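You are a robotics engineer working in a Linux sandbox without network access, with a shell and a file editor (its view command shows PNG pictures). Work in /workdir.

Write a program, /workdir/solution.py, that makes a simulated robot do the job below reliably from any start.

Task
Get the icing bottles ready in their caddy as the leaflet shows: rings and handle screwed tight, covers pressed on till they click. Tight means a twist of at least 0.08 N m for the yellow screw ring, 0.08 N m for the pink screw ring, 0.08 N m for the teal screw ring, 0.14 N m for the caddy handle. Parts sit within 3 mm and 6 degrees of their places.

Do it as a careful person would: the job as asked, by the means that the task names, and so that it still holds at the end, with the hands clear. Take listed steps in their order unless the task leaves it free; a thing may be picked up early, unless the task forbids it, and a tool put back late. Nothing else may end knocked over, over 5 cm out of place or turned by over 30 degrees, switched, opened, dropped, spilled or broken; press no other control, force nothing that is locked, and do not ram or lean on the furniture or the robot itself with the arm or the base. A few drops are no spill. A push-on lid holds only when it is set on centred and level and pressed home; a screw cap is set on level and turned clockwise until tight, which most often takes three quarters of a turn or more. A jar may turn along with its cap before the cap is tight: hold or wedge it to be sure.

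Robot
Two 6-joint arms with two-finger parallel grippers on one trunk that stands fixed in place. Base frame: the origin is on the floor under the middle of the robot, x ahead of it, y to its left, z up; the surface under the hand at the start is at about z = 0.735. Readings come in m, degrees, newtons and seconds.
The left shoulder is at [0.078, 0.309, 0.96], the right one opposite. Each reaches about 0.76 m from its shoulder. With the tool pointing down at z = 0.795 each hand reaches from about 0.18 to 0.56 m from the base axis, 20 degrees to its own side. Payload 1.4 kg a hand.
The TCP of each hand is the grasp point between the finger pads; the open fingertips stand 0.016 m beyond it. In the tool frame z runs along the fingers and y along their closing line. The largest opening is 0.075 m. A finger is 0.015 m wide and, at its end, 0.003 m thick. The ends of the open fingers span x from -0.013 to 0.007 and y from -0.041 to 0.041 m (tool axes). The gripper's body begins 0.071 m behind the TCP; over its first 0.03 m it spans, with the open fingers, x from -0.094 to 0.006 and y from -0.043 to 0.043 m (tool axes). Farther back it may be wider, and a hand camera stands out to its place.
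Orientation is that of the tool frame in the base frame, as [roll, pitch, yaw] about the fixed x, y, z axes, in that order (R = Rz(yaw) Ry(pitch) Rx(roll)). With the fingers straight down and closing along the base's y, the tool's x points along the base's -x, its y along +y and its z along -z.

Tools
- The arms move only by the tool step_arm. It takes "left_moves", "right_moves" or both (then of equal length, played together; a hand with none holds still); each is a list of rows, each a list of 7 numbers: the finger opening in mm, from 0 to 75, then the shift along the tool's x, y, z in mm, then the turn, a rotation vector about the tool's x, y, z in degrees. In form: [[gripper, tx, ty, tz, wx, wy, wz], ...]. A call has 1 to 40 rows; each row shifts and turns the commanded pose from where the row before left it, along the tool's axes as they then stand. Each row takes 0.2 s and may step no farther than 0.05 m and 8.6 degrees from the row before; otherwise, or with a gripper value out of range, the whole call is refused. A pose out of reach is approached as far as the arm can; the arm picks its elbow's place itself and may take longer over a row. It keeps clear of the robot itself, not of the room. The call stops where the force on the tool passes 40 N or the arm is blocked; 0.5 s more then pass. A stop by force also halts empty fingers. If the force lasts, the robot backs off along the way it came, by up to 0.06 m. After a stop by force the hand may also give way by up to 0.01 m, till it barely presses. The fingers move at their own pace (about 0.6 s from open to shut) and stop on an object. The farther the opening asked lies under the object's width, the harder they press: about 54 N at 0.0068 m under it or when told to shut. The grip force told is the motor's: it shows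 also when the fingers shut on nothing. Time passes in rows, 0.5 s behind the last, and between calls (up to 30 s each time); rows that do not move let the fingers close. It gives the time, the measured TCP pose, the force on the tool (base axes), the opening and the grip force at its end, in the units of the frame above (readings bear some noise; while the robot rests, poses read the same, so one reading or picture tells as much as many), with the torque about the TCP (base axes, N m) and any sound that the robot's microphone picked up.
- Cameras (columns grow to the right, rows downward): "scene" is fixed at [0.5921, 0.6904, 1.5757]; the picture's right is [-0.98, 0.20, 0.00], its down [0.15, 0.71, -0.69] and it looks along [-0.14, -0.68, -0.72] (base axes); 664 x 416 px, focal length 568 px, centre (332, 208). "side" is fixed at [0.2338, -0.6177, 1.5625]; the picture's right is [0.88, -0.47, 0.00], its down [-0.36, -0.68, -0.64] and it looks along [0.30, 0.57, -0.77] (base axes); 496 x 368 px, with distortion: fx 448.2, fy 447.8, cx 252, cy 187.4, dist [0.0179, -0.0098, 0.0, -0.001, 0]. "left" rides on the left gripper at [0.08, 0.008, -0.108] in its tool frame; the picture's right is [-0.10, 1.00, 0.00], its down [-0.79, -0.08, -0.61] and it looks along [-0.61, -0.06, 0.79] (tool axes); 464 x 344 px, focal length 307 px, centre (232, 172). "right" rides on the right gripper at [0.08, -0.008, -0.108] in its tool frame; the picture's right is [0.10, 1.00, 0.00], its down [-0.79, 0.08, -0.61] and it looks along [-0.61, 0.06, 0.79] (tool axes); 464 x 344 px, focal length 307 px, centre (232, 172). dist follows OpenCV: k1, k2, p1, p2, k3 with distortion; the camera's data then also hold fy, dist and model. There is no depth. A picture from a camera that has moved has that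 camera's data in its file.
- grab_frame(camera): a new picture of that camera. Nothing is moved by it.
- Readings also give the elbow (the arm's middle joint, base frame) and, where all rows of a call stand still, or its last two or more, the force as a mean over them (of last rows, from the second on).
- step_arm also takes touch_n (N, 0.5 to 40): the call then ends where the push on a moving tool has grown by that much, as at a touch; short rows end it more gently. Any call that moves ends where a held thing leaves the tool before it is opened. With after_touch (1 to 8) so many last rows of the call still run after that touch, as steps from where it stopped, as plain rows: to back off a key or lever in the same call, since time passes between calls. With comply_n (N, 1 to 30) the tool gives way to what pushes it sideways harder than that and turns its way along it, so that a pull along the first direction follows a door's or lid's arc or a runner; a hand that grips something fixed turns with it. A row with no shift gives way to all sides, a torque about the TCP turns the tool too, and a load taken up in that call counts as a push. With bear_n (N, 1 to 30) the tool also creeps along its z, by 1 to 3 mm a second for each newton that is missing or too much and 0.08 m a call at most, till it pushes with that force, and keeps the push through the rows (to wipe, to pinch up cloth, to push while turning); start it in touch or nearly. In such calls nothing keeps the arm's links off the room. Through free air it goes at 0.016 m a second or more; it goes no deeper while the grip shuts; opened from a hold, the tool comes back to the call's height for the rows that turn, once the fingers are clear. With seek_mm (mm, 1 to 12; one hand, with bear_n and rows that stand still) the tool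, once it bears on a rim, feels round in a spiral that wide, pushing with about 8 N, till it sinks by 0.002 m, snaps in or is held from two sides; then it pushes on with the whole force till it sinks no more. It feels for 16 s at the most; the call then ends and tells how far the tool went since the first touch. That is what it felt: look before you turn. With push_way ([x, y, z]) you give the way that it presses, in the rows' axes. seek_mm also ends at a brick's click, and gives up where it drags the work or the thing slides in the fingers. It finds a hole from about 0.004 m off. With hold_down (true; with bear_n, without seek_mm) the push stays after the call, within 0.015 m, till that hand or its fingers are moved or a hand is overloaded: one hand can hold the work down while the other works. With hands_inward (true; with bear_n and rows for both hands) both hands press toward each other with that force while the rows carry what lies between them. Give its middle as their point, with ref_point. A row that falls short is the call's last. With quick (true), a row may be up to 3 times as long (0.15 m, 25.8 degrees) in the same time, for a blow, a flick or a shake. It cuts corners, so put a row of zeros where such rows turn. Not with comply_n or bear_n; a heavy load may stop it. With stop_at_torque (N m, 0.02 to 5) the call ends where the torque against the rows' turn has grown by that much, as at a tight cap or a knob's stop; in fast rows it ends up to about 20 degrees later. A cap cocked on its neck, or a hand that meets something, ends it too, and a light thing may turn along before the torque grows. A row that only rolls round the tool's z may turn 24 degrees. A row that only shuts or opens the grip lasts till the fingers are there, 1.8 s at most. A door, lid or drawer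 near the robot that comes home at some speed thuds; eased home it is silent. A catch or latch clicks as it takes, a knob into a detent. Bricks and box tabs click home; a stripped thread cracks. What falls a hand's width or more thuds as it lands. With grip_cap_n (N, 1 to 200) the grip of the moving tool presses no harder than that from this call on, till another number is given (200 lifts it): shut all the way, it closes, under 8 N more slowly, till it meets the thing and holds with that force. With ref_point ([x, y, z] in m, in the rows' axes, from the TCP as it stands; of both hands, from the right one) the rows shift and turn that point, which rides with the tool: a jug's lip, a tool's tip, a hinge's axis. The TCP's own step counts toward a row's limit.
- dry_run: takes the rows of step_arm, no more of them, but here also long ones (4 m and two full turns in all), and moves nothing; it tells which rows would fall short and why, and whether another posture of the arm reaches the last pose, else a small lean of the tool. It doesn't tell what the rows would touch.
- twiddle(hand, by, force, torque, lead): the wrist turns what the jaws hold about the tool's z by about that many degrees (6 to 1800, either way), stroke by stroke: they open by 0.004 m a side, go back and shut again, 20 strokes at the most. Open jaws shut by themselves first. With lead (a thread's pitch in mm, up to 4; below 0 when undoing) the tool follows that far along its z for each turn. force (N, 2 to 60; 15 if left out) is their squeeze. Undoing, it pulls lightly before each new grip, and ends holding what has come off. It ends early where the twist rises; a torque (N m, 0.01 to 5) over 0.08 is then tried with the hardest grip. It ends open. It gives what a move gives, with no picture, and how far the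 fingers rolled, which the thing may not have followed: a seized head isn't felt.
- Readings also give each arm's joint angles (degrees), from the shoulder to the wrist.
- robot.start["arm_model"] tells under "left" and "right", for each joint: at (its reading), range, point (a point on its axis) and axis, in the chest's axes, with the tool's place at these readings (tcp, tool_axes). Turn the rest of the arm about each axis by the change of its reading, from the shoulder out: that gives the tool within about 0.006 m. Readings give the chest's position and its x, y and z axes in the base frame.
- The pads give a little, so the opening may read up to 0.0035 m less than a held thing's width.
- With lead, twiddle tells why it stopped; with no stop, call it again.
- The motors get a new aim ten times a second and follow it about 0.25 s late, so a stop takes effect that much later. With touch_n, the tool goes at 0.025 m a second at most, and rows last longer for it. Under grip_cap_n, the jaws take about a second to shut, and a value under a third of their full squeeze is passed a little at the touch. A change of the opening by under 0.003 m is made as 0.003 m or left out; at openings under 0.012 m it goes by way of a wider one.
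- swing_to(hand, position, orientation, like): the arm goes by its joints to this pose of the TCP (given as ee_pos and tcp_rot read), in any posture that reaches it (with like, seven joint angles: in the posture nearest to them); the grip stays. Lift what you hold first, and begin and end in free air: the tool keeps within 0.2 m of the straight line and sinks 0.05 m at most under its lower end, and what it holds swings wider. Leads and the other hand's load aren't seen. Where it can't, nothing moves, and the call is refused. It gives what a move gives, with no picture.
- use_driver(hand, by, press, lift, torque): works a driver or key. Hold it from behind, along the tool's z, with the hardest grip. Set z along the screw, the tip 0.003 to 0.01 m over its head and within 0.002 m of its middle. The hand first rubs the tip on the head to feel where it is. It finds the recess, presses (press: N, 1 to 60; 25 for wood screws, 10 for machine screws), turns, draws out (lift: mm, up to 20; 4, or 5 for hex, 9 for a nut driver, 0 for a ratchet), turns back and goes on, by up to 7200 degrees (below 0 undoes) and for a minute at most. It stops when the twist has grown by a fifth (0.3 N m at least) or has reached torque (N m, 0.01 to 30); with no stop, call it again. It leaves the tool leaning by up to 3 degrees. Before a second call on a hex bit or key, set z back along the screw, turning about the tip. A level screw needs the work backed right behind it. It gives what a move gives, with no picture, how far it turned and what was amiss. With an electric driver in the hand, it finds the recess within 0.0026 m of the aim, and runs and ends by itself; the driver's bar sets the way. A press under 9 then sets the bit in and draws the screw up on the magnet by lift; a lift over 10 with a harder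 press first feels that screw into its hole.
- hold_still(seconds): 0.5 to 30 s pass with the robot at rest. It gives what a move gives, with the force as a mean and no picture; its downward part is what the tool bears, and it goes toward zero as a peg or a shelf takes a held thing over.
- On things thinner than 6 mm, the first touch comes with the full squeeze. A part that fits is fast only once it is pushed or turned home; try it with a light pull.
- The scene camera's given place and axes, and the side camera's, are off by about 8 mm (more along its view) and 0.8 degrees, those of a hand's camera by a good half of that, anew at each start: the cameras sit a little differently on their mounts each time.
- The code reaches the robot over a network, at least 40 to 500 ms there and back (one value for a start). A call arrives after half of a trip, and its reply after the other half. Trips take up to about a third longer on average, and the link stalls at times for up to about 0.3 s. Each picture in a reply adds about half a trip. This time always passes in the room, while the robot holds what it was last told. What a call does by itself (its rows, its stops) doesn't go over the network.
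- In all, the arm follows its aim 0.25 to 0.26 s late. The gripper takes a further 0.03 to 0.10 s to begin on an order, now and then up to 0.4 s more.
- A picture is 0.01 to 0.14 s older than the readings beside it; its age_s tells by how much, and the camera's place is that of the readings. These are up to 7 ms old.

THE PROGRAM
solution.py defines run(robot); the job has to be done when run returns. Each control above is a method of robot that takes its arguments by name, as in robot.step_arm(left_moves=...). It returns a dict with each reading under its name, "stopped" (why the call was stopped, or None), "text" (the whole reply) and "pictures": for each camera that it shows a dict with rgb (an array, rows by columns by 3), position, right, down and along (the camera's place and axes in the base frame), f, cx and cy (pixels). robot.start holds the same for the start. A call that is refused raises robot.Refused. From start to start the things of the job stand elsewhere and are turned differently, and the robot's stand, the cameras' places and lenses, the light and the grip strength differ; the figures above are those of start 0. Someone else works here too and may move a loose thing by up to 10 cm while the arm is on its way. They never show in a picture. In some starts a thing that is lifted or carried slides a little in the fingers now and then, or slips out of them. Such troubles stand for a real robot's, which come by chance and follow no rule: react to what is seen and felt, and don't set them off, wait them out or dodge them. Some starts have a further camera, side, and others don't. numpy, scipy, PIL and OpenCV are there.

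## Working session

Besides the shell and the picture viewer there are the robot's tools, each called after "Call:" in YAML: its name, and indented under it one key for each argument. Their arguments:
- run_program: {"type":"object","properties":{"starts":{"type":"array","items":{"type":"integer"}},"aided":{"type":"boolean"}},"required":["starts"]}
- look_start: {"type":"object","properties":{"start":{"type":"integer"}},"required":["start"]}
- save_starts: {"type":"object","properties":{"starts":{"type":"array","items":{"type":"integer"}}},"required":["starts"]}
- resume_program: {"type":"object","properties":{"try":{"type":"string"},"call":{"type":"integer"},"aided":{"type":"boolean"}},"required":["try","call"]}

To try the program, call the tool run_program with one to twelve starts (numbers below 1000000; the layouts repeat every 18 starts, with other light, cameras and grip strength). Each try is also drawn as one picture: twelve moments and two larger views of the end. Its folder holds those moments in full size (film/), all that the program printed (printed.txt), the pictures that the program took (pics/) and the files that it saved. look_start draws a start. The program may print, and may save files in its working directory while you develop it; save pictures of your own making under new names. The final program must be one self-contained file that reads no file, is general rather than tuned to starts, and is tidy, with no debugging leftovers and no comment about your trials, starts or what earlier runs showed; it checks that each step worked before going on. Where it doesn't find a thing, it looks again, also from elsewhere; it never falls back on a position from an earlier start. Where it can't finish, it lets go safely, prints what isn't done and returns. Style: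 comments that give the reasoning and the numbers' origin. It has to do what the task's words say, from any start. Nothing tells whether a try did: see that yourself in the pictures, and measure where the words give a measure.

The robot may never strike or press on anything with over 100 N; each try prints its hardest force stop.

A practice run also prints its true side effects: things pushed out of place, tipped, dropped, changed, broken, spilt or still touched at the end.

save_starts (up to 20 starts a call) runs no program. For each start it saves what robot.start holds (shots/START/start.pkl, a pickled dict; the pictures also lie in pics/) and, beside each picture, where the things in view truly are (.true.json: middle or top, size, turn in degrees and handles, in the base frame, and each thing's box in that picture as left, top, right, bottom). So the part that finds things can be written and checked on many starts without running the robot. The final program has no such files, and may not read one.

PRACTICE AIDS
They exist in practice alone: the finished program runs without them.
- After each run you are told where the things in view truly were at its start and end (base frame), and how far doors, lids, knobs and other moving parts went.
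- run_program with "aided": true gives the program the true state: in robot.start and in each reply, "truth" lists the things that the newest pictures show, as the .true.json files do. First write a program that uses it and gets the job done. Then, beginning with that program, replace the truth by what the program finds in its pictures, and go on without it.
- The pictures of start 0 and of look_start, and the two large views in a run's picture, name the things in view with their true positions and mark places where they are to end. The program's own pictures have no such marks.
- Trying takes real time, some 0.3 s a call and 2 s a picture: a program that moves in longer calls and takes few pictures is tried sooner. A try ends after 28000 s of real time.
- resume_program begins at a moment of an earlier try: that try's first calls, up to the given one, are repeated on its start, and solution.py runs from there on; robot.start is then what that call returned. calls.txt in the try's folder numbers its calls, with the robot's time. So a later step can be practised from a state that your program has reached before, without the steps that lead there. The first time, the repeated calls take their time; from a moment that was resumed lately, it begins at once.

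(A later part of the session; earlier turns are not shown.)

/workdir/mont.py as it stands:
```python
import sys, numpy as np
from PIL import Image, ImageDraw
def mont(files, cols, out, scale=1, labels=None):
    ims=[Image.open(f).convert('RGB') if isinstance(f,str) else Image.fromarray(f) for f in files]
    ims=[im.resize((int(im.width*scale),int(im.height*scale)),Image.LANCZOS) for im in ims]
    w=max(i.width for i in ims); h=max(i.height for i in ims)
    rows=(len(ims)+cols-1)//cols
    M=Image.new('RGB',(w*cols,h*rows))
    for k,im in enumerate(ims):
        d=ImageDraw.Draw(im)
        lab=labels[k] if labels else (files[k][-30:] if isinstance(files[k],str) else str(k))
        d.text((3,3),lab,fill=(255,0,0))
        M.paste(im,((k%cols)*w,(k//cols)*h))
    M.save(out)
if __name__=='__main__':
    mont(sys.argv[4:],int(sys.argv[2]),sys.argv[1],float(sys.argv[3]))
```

```bash
cd /workdir && ls -la . src runs && cat src/geo.py
```

```text
.:
total 104
drwxr-xr-x  8 agent agent 4096 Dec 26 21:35 .
drwxr-xr-x 22 root  root  4096 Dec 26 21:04 ..
-rw-r--r--  1 agent agent 4553 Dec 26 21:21 dev.py
-rw-r--r--  1 agent agent  923 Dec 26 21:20 g1.py
-rw-r--r--  1 agent agent 1301 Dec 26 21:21 g2.py
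-rw-r--r--  1 agent agent 1847 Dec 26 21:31 g3.py
-rw-r--r--  1 agent agent  695 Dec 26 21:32 g4.py
-rw-r--r--  1 agent agent 2425 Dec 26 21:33 g5.py
-rw-r--r--  1 agent agent  958 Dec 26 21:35 g5base.py
-rw-r--r--  1 agent agent 2536 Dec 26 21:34 g6.py
-rw-r--r--  1 agent agent 1129 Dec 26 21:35 g7.py
-rw-r--r--  1 agent agent 1611 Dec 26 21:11 kin0.py
-rw-r--r--  1 agent agent  785 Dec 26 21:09 mont.py
drwxr-xr-x  2 agent agent 4096 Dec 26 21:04 pics
drwxr-xr-x 11 agent agent 4096 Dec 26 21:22 runs
drwxr-xr-x 20 agent agent 4096 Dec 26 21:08 shots
-rw-r--r--  1 agent agent 6997 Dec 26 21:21 solution.py
drwxr-xr-x  2 agent agent 4096 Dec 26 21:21 src
drwxr-xr-x  3 agent agent 4096 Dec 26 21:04 start0
-rw-r--r--  1 agent agent  940 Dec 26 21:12 t_kin.py
drwxr-xr-x  2 agent agent 4096 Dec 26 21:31 tmp
-rw-r--r--  1 agent agent  760 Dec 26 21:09 truths.py
-rw-r--r--  1 agent agent  372 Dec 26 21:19 zoom.py

runs:
total 44
drwxr-xr-x 11 agent agent 4096 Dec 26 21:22 .
drwxr-xr-x  8 agent agent 4096 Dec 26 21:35 ..
drwxr-xr-x  3 agent agent 4096 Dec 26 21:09 002_start4
drwxr-xr-x  4 agent agent 4096 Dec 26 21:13 003_start0
drwxr-xr-x  4 agent agent 4096 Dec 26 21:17 004_start1
drwxr-xr-x  4 agent agent 4096 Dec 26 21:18 004_start12
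drwxr-xr-x  4 agent agent 4096 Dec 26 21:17 004_start3
drwxr-xr-x  4 agent agent 4096 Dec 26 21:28 005_start1
drwxr-xr-x  4 agent agent 4096 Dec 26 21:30 005_start12
drwxr-xr-x  4 agent agent 4096 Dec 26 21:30 005_start3
drwxr-xr-x  4 agent agent 4096 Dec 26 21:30 005_start7

src:
total 44
drwxr-xr-x 2 agent agent 4096 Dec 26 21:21 .
drwxr-xr-x 8 agent agent 4096 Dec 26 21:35 ..
-rw-r--r-- 1 agent agent 3009 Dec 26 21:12 exp0.py
-rw-r--r-- 1 agent agent 3942 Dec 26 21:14 exp1.py
-rw-r--r-- 1 agent agent 1697 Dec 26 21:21 exp2.py
-rw-r--r-- 1 agent agent 1979 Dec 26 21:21 expbase.py
-rw-r--r-- 1 agent agent 9166 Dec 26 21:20 fit0.py
-rw-r--r-- 1 agent agent 2803 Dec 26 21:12 geo.py
-rw-r--r-- 1 agent agent  518 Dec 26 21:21 spy.py
import math
import numpy as np
import cv2
from scipy.spatial.transform import Rotation

TABLE_Z = 0.735
UP = np.array([0.0, 0.0, 1.0])


def unit(v):
    v = np.asarray(v, float)
    return v / np.linalg.norm(v)


def rotvec(w):
    return cv2.Rodrigues(np.asarray(w, float).reshape(3, 1))[0]


def logrot(R):
    return Rotation.from_matrix(R).as_rotvec()


def rot_x(a):
    c, s = math.cos(a), math.sin(a)
    return np.array([[1, 0, 0], [0, c, -s], [0, s, c]])


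def rot_y(a):
    c, s = math.cos(a), math.sin(a)
    return np.array([[c, 0, s], [0, 1, 0], [-s, 0, c]])


def rot_z(a):
    c, s = math.cos(a), math.sin(a)
    return np.array([[c, -s, 0], [s, c, 0], [0, 0, 1]])


def pose(R=None, p=(0, 0, 0)):
    T = np.eye(4)
    if R is not None:
        T[:3, :3] = R
    T[:3, 3] = p
    return T


def inv(T):
    return pose(T[:3, :3].T, -T[:3, :3].T @ T[:3, 3])


def apply(T, P):
    return np.asarray(P) @ T[:3, :3].T + T[:3, 3]


def wrap(a, period=2 * math.pi):
    return (a + period / 2) % period - period / 2


TOOL_DOWN = np.diag([-1.0, 1.0, -1.0])


def tool_rot(heading, tilt):
    """Closing line level; the fingers lean by tilt from straight down toward heading."""
    return rot_z(heading) @ rot_y(-tilt) @ TOOL_DOWN


BASE = {"left": np.array([0.06, 0.3, 0.96]), "right": np.array([0.06, -0.3, 0.96])}
SIDE = {"left": -1.0, "right": 1.0}
UPPER, FORE, FORE_BEND = 0.264, math.hypot(0.245, 0.06), math.atan2(0.06, 0.245)
LOW = np.radians([-148, -88, 2, -88, 2, -118])
HIGH = np.radians([173, 118, 175, 88, 178, 118])


def ik(hand, T):
    R = T[:3, :3]
    w = T[:3, 3] - R @ (0.044, 0, 0.1663) - BASE[hand]
    az = math.atan2(w[1], w[0])
    M = rot_z(-az) @ R @ TOOL_DOWN
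    pitch = math.atan2(M[0, 2], M[2, 2])
    swing = -math.asin(max(-1, min(1, M[1, 2])))
    roll = math.atan2(M[1, 0], M[1, 1])
    r = math.hypot(w[0], w[1]) - 0.02 + 0.074 * math.sin(pitch)
    h = w[2] + 0.074 * math.cos(pitch)
    d = math.hypot(r, h)
    c = (d * d - UPPER ** 2 - FORE ** 2) / (2 * UPPER * FORE)
    if abs(c) > 1:
        return None
    bend = math.acos(c)
    q2 = math.atan2(r, h) - math.atan2(FORE * math.sin(bend), UPPER + FORE * math.cos(bend))
    q4 = bend + FORE_BEND
    s = SIDE[hand]
    return np.array([s * az, q2, q4, math.pi + pitch - q2 - q4, math.pi / 2 - s * swing, -s * roll])


def fk_frames(hand, q):
    s = SIDE[hand]
    A = pose(rot_z(s * q[0]), BASE[hand])
    B = A @ pose(rot_y(q[1]), (0.02, 0, 0))
    C = B @ pose(rot_y(q[2] - math.pi / 2), (0, 0, UPPER))
    D = C @ pose(rot_y(q[3] - math.pi / 2), (0.245, 0, 0.06))
    E = D @ pose(rot_x(-s * (q[4] - math.pi / 2)), (0, 0, -0.074))
    F = E @ pose(rot_z(-s * q[5]))
    return [A, B, C, D, E, F, F @ pose(TOOL_DOWN, (-0.044, 0, -0.1663))]


def fk(hand, q):
    return fk_frames(hand, q)[-1]
```

```bash
cd /workdir && cat src/fit0.py && cat src/spy.py src/expbase.py && cat dev.py
```

```text
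from scipy.spatial import ConvexHull
MM = 0.001
DEG = math.pi / 180


class Piece:
    """A convex bit of a part: a solid, or a flat loop such as a hole's rim."""
    def __init__(self, verts, look, facing=None):
        self.verts, self.look, self.facing = np.asarray(verts, float), look, facing
        self.mid = self.verts.mean(0)
        self.radius = np.linalg.norm(self.verts - self.mid, axis=1).max()
        self.planes = None
        if facing is None:
            self.planes = np.unique(ConvexHull(self.verts).equations.round(5), axis=0)


def lathe(profile, n=32, at=(0, 0)):
    a = np.arange(n) * 2 * math.pi / n
    return np.vstack([np.column_stack([at[0] + r * np.cos(a), at[1] + r * np.sin(a), np.full(n, z)]) for r, z in profile]) * MM


def octagons(profile, at=(0, 0)):
    out = []
    for half, cut, z in profile:
        out += [(at[0] + sx * a, at[1] + sy * b, z) for sx in (-1, 1) for sy in (-1, 1) for a, b in ((half, half - cut), (half - cut, half))]
    return np.array(out) * MM


class Frame:
    def __init__(self, local, parent=None, shape=(), mm=(0, 0, 0), deg=(0, 0, 0)):
        self.local, self.parent, self.shape = local.copy(), parent, shape
        self.expect(mm, deg)

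    def expect(self, mm, deg):
        self.prior = self.local.copy()
        self.sigma = np.r_[np.broadcast_to(mm, 3) * MM, np.broadcast_to(deg, 3) * DEG]

    @property
    def T(self):
        return self.local if self.parent is None else self.parent.T @ self.local

    def chain(self):
        return [self] + (self.parent.chain() if self.parent else [])


class Picture:
    def __init__(self, data, frame, gain=(1, 1, 1)):
        self.frame = frame
        self.f, self.fy = data["f"], data.get("fy", data["f"])
        self.c = np.array([data["cx"], data["cy"]]) - 0.5
        self.dist = data.get("dist")
        self.raw = np.asarray(data["rgb"])
        self.rgb = cv2.GaussianBlur(self.raw.astype(np.float32) * np.float32(gain), (0, 0), 0.6)
        self.h, self.w = self.rgb.shape[:2]
        self.hiders = []

    def project(self, P):
        Q = apply(inv(self.frame.T), P)
        xy = Q[..., :2] / np.maximum(Q[..., 2:], 1e-3)
        if self.dist is not None:
            k1, k2, p1, p2, k3 = self.dist
            x, y = xy[..., :1], xy[..., 1:]
            r2 = np.minimum(x * x + y * y, 1.0)
            xy = xy * (1 + r2 * (k1 + r2 * (k2 + r2 * k3))) + np.concatenate([2 * p1 * x * y + p2 * (r2 + 2 * x * x), 2 * p2 * x * y + p1 * (r2 + 2 * y * y)], -1)
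        return xy * (self.f, self.fy) + self.c, Q[..., 2]

    def ray(self, uv):
        xy = (np.asarray(uv, float) - self.c) / (self.f, self.fy)
        return np.concatenate([xy, np.ones(xy.shape[:-1] + (1,))], -1) @ self.frame.T[:3, :3].T

    def on_level(self, uv, z):
        d, o = self.ray(uv), self.frame.T[:3, 3]
        return o + d * ((z - o[2]) / d[..., 2:])

    def sample(self, uv, image=None):
        uv = uv.astype(np.float32)
        return cv2.remap(self.rgb if image is None else image, uv[..., 0], uv[..., 1], cv2.INTER_LINEAR, borderMode=cv2.BORDER_REPLICATE)


def hidden_by(piece, eye, P, grow):
    """Which of the sight lines from eye to P (in the piece's frame) pass through the piece."""
    d = P - eye
    length = np.linalg.norm(d, axis=1)
    d = d / length[:, None]
    t = np.clip(d @ (piece.mid - eye), 0, length)
    near = np.linalg.norm(eye + d * t[:, None] - piece.mid, axis=1) < piece.radius + grow
    out = np.zeros(len(P), bool)
    if near.any():
        n = piece.planes[:, :3]
        gap = n @ eye + piece.planes[:, 3] - grow
        slope = d[near] @ n.T
        t = -gap / np.where(np.abs(slope) < 1e-9, 1e-9, slope)
        enter = np.where(slope < 0, t, 0).max(1).clip(0)
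        leave = np.where(slope >= 0, t, np.inf).min(1)
        out[near] = enter < np.minimum(leave, length[near] - 1 * MM - 3 * max(grow, 0))
    return out


def outline(pic, body, others=(), spacing=2.0):
    """Visible outline points of a body: in its own frame, with outward picture normals and piece numbers."""
    T, eye = body.T, pic.frame.T[:3, 3]
    eye_b = apply(inv(T), eye)
    P, N, K = [np.zeros((0, 3))], [np.zeros((0, 2))], [np.zeros(0, int)]
    for k, piece in enumerate(body.shape):
        if piece.look is None or piece.facing is not None and unit(eye_b - piece.mid) @ piece.facing < 0.15:
            continue
        uv, depth = pic.project(apply(T, piece.verts))
        if depth.min() < 0.01:
            continue
        a = cv2.convexHull(uv.astype(np.float32), returnPoints=False).ravel()
        b = np.roll(a, -1)
        e = uv[b] - uv[a]
        length = np.linalg.norm(e, axis=1) + 1e-9
        run = np.r_[0, np.cumsum(length)]
        s = np.arange(spacing / 2, run[-1], max(spacing, run[-1] / 160))
        i = np.searchsorted(run, s) - 1
        t = ((s - run[i]) / length[i])[:, None]
        P.append(piece.verts[a[i]] * (1 - t) + piece.verts[b[i]] * t)
        N.append(np.column_stack([e[i, 1], -e[i, 0]]) / length[i, None])
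        K.append(np.full(len(s), k))
    P, N, K = np.vstack(P), np.vstack(N), np.concatenate(K)
    uv, _ = pic.project(apply(T, P))
    keep = (uv > 3).all(1) & (uv < (pic.w - 4, pic.h - 4)).all(1)
    P, N, K = P[keep], N[keep], K[keep]
    for other in [body] + [o for o in list(others) + pic.hiders if o is not body]:
        M = inv(other.T)
        for k, piece in enumerate(other.shape):
            if piece.planes is not None and len(P):
                own = other is body
                hid = hidden_by(piece, apply(M, eye), apply(M @ T, P), -0.1 * MM if own else 1.2 * MM)
                keep = ~hid | (K == k) if own else ~hid
                P, N, K = P[keep], N[keep], K[keep]
    return P, N, K


STEP = 0.5


def edge_scores(pic, body, uv, N, K, reach):
    s = np.arange(-reach - 2.5, reach + 2.6, STEP)
    line = uv[:, None] + N[:, None] * s[None, :, None]
    side = np.column_stack([N[:, 1], -N[:, 0]])[:, None]
    c = sum(pic.sample(line + side * k) for k in (-1, 0, 1)) / 3
    d = (c[:, 2:] - c[:, :-2])[:, 4:-4] 
    level = c.mean(2)[:, 5:-5] + 40
    g = np.linalg.norm(d, axis=2) / level
    looks = np.array([body.shape[k].look for k in K])
    w = np.ones_like(g)
    w[(looks == "dark")[:, None] & (d.sum(2) < 0)] = 0
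    return s[5:-5], g, w


def fit(pairs, others=(), reaches=(10, 6, 3, 2), noise=0.6):
    frames = []
    for pic, body in pairs:
        frames += [f for f in pic.frame.chain() + body.chain() if f.sigma.any() and f not in frames]
    n = 6 * len(frames)
    sigma = np.concatenate([f.sigma for f in frames]) if frames else np.zeros(0)
    for reach in reaches:
        found = []
        for pic, body in pairs:
            P, N, K = outline(pic, body, others)
            if len(P) < 3:
                found.append(None)
                continue
            uv, _ = pic.project(apply(body.T, P))
            s, g, w = edge_scores(pic, body, uv, N, K, reach + 1)
            peak = (g[:, 1:-1] >= g[:, :-2]) & (g[:, 1:-1] > g[:, 2:])
            bend = np.minimum(g[:, :-2] - 2 * g[:, 1:-1] + g[:, 2:], -1e-9)
            at = s[1:-1] + STEP * np.clip(0.5 * (g[:, :-2] - g[:, 2:]) / bend, -1, 1)
            score = peak * (w * g * g / (g * g + 0.07 ** 2) * (1 + np.minimum(g, 0.6)))[:, 1:-1]
            found.append((P, N, K, uv, at, score))
        for width in (reach * 0.6, reach * 0.4, reach * 0.3):
            H, rhs, stats = np.eye(n), np.zeros(n), []
            for (pic, body), item in zip(pairs, found):
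                if item is None:
                    stats.append(None)
                    continue
                P, N, K, uv0, at, score = item
                X = apply(body.T, P)
                uv, depth = pic.project(X)
                miss = at - ((uv - uv0) * N).sum(1)[:, None]
                like = score / (1 + (miss / max(width, 0.6)) ** 2) ** 2
                j = like.argmax(1)
                i = np.arange(len(j))
                r, w = miss[i, j], like[i, j]
                stats.append((uv, N, K, r, w, score[i, j]))
                xy = (uv - pic.c) / pic.f
                g = np.column_stack([N, -(N * xy).sum(1)]) * (pic.f / depth)[:, None] @ pic.frame.T[:3, :3].T
                J = np.zeros((len(X), n))
                for sign, chain in ((1, body.chain()), (-1, pic.frame.chain())):
                    for f in chain:
                        if f in frames:
                            k, T = 6 * frames.index(f), f.T
                            J[:, k:k + 3] += sign * g @ T[:3, :3]
                            J[:, k + 3:k + 6] += sign * np.cross(X - T[:3, 3], g) @ T[:3, :3]
                J *= sigma
                w = w / (max(noise, width * 0.5) ** 2 * 4)
                H += J.T @ (J * w[:, None])
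                rhs += J.T @ (w * r)
            if not frames:
                continue
            off = np.concatenate([np.r_[D[:3, 3], logrot(D[:3, :3])] for D in (inv(f.prior) @ f.local for f in frames)])
            step = np.linalg.solve(H, rhs - off / np.where(sigma > 0, sigma, np.inf)) * sigma
            for k, f in enumerate(frames):
                f.local = f.local @ pose(rotvec(step[6 * k + 3:6 * k + 6]), step[6 * k:6 * k + 3])
    return stats
import pickle, time as _time, traceback as _tb
class Spy:
    """development only: logs every call"""
    def __init__(s,robot):
        s._r=robot; s.start=robot.start; s.Refused=robot.Refused; s.log=[('start',{},dict(robot.start))]
    def note(s,tag,data=None): s.log.append(('note',tag,data))
    def __getattr__(s,name):
        f=getattr(s._r,name)
        def call(**k):
            r=f(**k); s.log.append((name,k,dict(r))); return r
        return call
    def save(s): pickle.dump(s.log,open('log.pkl','wb'))
def read_pose(r,h):
    return pose(Rotation.from_euler('xyz',r[h+'_tcp_rot'],degrees=True).as_matrix(),r[h+'_ee_pos'])
class Arm:
    def __init__(s,robot,h):
        s.robot,s.h=robot,h; s.cmd=read_pose(robot.start,h); s.r=robot.start; s.g=75
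    def rows(s,T,mm=40,deg=8):
        dp=T[:3,3]-s.cmd[:3,3]; w=logrot(s.cmd[:3,:3].T@T[:3,:3])
        n=max(1,math.ceil(np.linalg.norm(dp)*1000/mm),math.ceil(np.degrees(np.linalg.norm(w))/deg))
        out=[];R=s.cmd[:3,:3]
        for i in range(n):
            out.append([s.g]+list(R.T@dp/n*1000)+list(np.degrees(w/n))); R=R@rotvec(w/n)
        return out
    def go(s,T,**k):
        rows=s.rows(T,k.pop('mm',40),k.pop('deg',8))+[[s.g,0,0,0,0,0,0]]*k.pop('rest',0)
        s.r=s.robot.step_arm(**{s.h+'_moves':[[float(x) for x in r] for r in rows]},**k); s.cmd=T.copy()
        s.robot.note('cmd',(s.h,s.cmd.copy()))
        if 'out of reach' in s.r['text'] or s.r['stopped']:
            print('short',s.r['stopped'],[x for x in s.r['text'].split('\n') if 'out of reach' in x]); s.cmd=read_pose(s.r,s.h); s.robot.note('short')
        return s.r
    def snap(s,tag,cam=None):
        s.robot.note('snap',tag)
        return s.robot.grab_frame(camera=cam or s.h)
def cam_in_tool(h):
    sg=1 if h=='right' else -1
    along=unit([-0.6093,0.0595*sg,0.7907]); right=unit([0.0975*sg,0.9952,0]); right=unit(right-along*(right@along))
    return pose(np.column_stack([right,np.cross(along,right),along]),(0.08,-0.008*sg,-0.108))
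def view(h,target,dist,heading,tilt,px=(232,110),roll=0):
    R=tool_rot(np.radians(heading),np.radians(tilt))@rot_z(np.radians(roll)); C=cam_in_tool(h)
    d=R@C[:3,:3]@unit([(px[0]-232)/307,(px[1]-172)/307,1])
    return pose(R,np.asarray(target)-dist*d-R@C[:3,3])
def ok(h,T):
    q=ik(h,T)
    return q is not None and (q>LOW+0.08).all() and (q<HIGH-0.08).all() and q[2]>np.radians(35)
def run(robot):
    robot=Spy(robot)
    try: main(robot)
    except Exception: _tb.print_exc()
    robot.save()
import pickle,sys,json
def lib(*names):
    g={}
    for n in names: exec(compile(open('/workdir/src/%s.py'%n).read(),n,'exec'),g)
    return g
import numpy as np, cv2
from mont import mont
np.set_printoptions(precision=3,suppress=True,linewidth=170)
def load(run): return pickle.load(open(f'/workdir/runs/{run}/log.pkl','rb'))
def overlay(G,pic,bodies,others=(),box=None,out=640,flip=True,gamma=1.0):
    pts=[]
    for b in bodies:
        P,N,K=G['outline'](pic,b,others)
        if len(P): pts.append(pic.project(G['apply'](b.T,P))[0])
    pts=np.vstack(pts) if pts else np.zeros((0,2))
    if box is None: box=(0,0,pic.w,pic.h)
    if box=='auto':
        if len(pts)==0: box=(0,0,pic.w,pic.h)
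        else:
            lo,hi=pts.min(0),pts.max(0); m=(lo+hi)/2; w=max(hi-lo)+24; box=(m[0]-w/2,m[1]-w/2,w,w)
    s=out/box[2]
    M=np.array([[s,0,-box[0]*s],[0,s,-box[1]*s]])
    im=cv2.warpAffine(np.ascontiguousarray((255*(pic.raw/255.)**gamma).astype('uint8')),M,(out,int(box[3]*s)),flags=cv2.INTER_CUBIC)
    for p in pts:
        q=(p-box[:2])*s
        cv2.circle(im,(int(q[0]*16),int(q[1]*16)),14,(255,0,0),-1,cv2.LINE_AA,4)
    return np.ascontiguousarray(im[::-1,::-1]) if flip else im
def campose(G,d):
    u,_,v=np.linalg.svd(np.column_stack([d['right'],d['down'],d['along']])); return G['pose'](u@v,d['position'])
def hull_dist(uv,pts):
    a=cv2.convexHull(uv.astype(np.float32),returnPoints=False).ravel(); e=uv[np.roll(a,-1)]-uv[a]
    n=np.column_stack([e[:,1],-e[:,0]]); n/=np.linalg.norm(n,axis=1)[:,None]+1e-12
    return (pts@n.T-(uv[a]*n).sum(1)).max(1)
def bundle(G,groups,setshape,p,free,sig=2.0,rounds=4,reaches=(3,2),others=(),verbose=True):
    """groups: list of lists of (pic, body); setshape(p) rebuilds the shapes. Frames with sigma are private to a group."""
    p=np.array(p,float); apply=G['apply']
    for it in range(rounds):
        setshape(p); data=[]
        for pairs in groups:
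            st=G['fit'](pairs,others,reaches)
            data.append([None if s is None else (s[0]+s[1]*s[3][:,None],s[2],s[4]) for s in st])
        def res(pairs,dat):
            out=[np.zeros(0)]
            for (pic,body),d in zip(pairs,dat):
                if d is None: continue
                r=np.zeros(len(d[0]))
                for k in np.unique(d[1]):
                    m=d[1]==k; r[m]=hull_dist(pic.project(apply(body.T,body.shape[k].verts))[0],d[0][m])
                out.append(r*np.sqrt(d[2])/1.2)
            return np.concatenate(out)
        r0=[res(g,d) for g,d in zip(groups,data)]
        Jp=[[] for g in groups]
        for j in free:
            q=p.copy(); q[j]+=0.02; setshape(q)
            for k,(g,d) in enumerate(zip(groups,data)): Jp[k].append((res(g,d)-r0[k])/0.02)
        setshape(p); H=np.eye(len(free))/np.broadcast_to(sig,len(free))**2; b=np.zeros(len(free)); keep=[]
        for k,(g,d) in enumerate(zip(groups,data)):
            fr=[]
            for pic,body in g: fr+=[f for f in pic.frame.chain()+body.chain() if f.sigma.any() and f not in fr]
            Jx=[];off=[]
            for f in fr:
                D=G['inv'](f.prior)@f.local; o=np.r_[D[:3,3],G['logrot'](D[:3,:3])]
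                for a in np.nonzero(f.sigma)[0]:
                    e=np.zeros(6); e[a]=1e-5; L=f.local; f.local=L@G['pose'](G['rotvec'](e[3:]),e[:3]); Jx.append((res(g,d)-r0[k])/1e-5*f.sigma[a]); f.local=L; off.append(o[a]/f.sigma[a])
            Jx=np.array(Jx).T.reshape(len(r0[k]),-1); A=np.array(Jp[k]).T; Hx=np.linalg.inv(Jx.T@Jx+np.eye(Jx.shape[1])); C=A.T@Jx; bx=-Jx.T@r0[k]-np.array(off)
            H+=A.T@A-C@Hx@C.T; b+=-A.T@r0[k]-C@Hx@bx
        dp=np.linalg.solve(H,b); p[free]+=dp
        if verbose: print('rms %.3f'%np.sqrt(np.mean(np.concatenate(r0)**2)),p.round(2))
    print('sd',np.sqrt(np.diag(np.linalg.inv(H))).round(2)); setshape(p)
    return p
def coarse(G,pic,body,R=24):
    """shift the camera so that the outline lies on edges"""
    P,N,K=G['outline'](pic,body,spacing=4)
    if len(P)<5: return
    uv,_=pic.project(G['apply'](body.T,P))
    L=np.log(pic.rgb+25); gx=cv2.GaussianBlur(cv2.Sobel(L,cv2.CV_32F,1,0)/8,(0,0),1.2); gy=cv2.GaussianBlur(cv2.Sobel(L,cv2.CV_32F,0,1)/8,(0,0),1.2)
    sh=np.mgrid[-R:R+1,-R:R+1].reshape(2,-1).T.astype(float)
    q=uv[None]+sh[:,None]
    g=np.linalg.norm(pic.sample(q,gx)*N[None,:,:1]+pic.sample(q,gy)*N[None,:,1:],axis=2)
    s=sh[np.minimum(g,0.06).sum(1).argmax()]
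    m=uv.mean(0); a,b=G['unit'](pic.ray(m+s)),G['unit'](pic.ray(m))
    T=pic.frame.local.copy(); T[:3,:3]=G['rotvec'](np.cross(a,b))@T[:3,:3]; pic.frame.local=T
```

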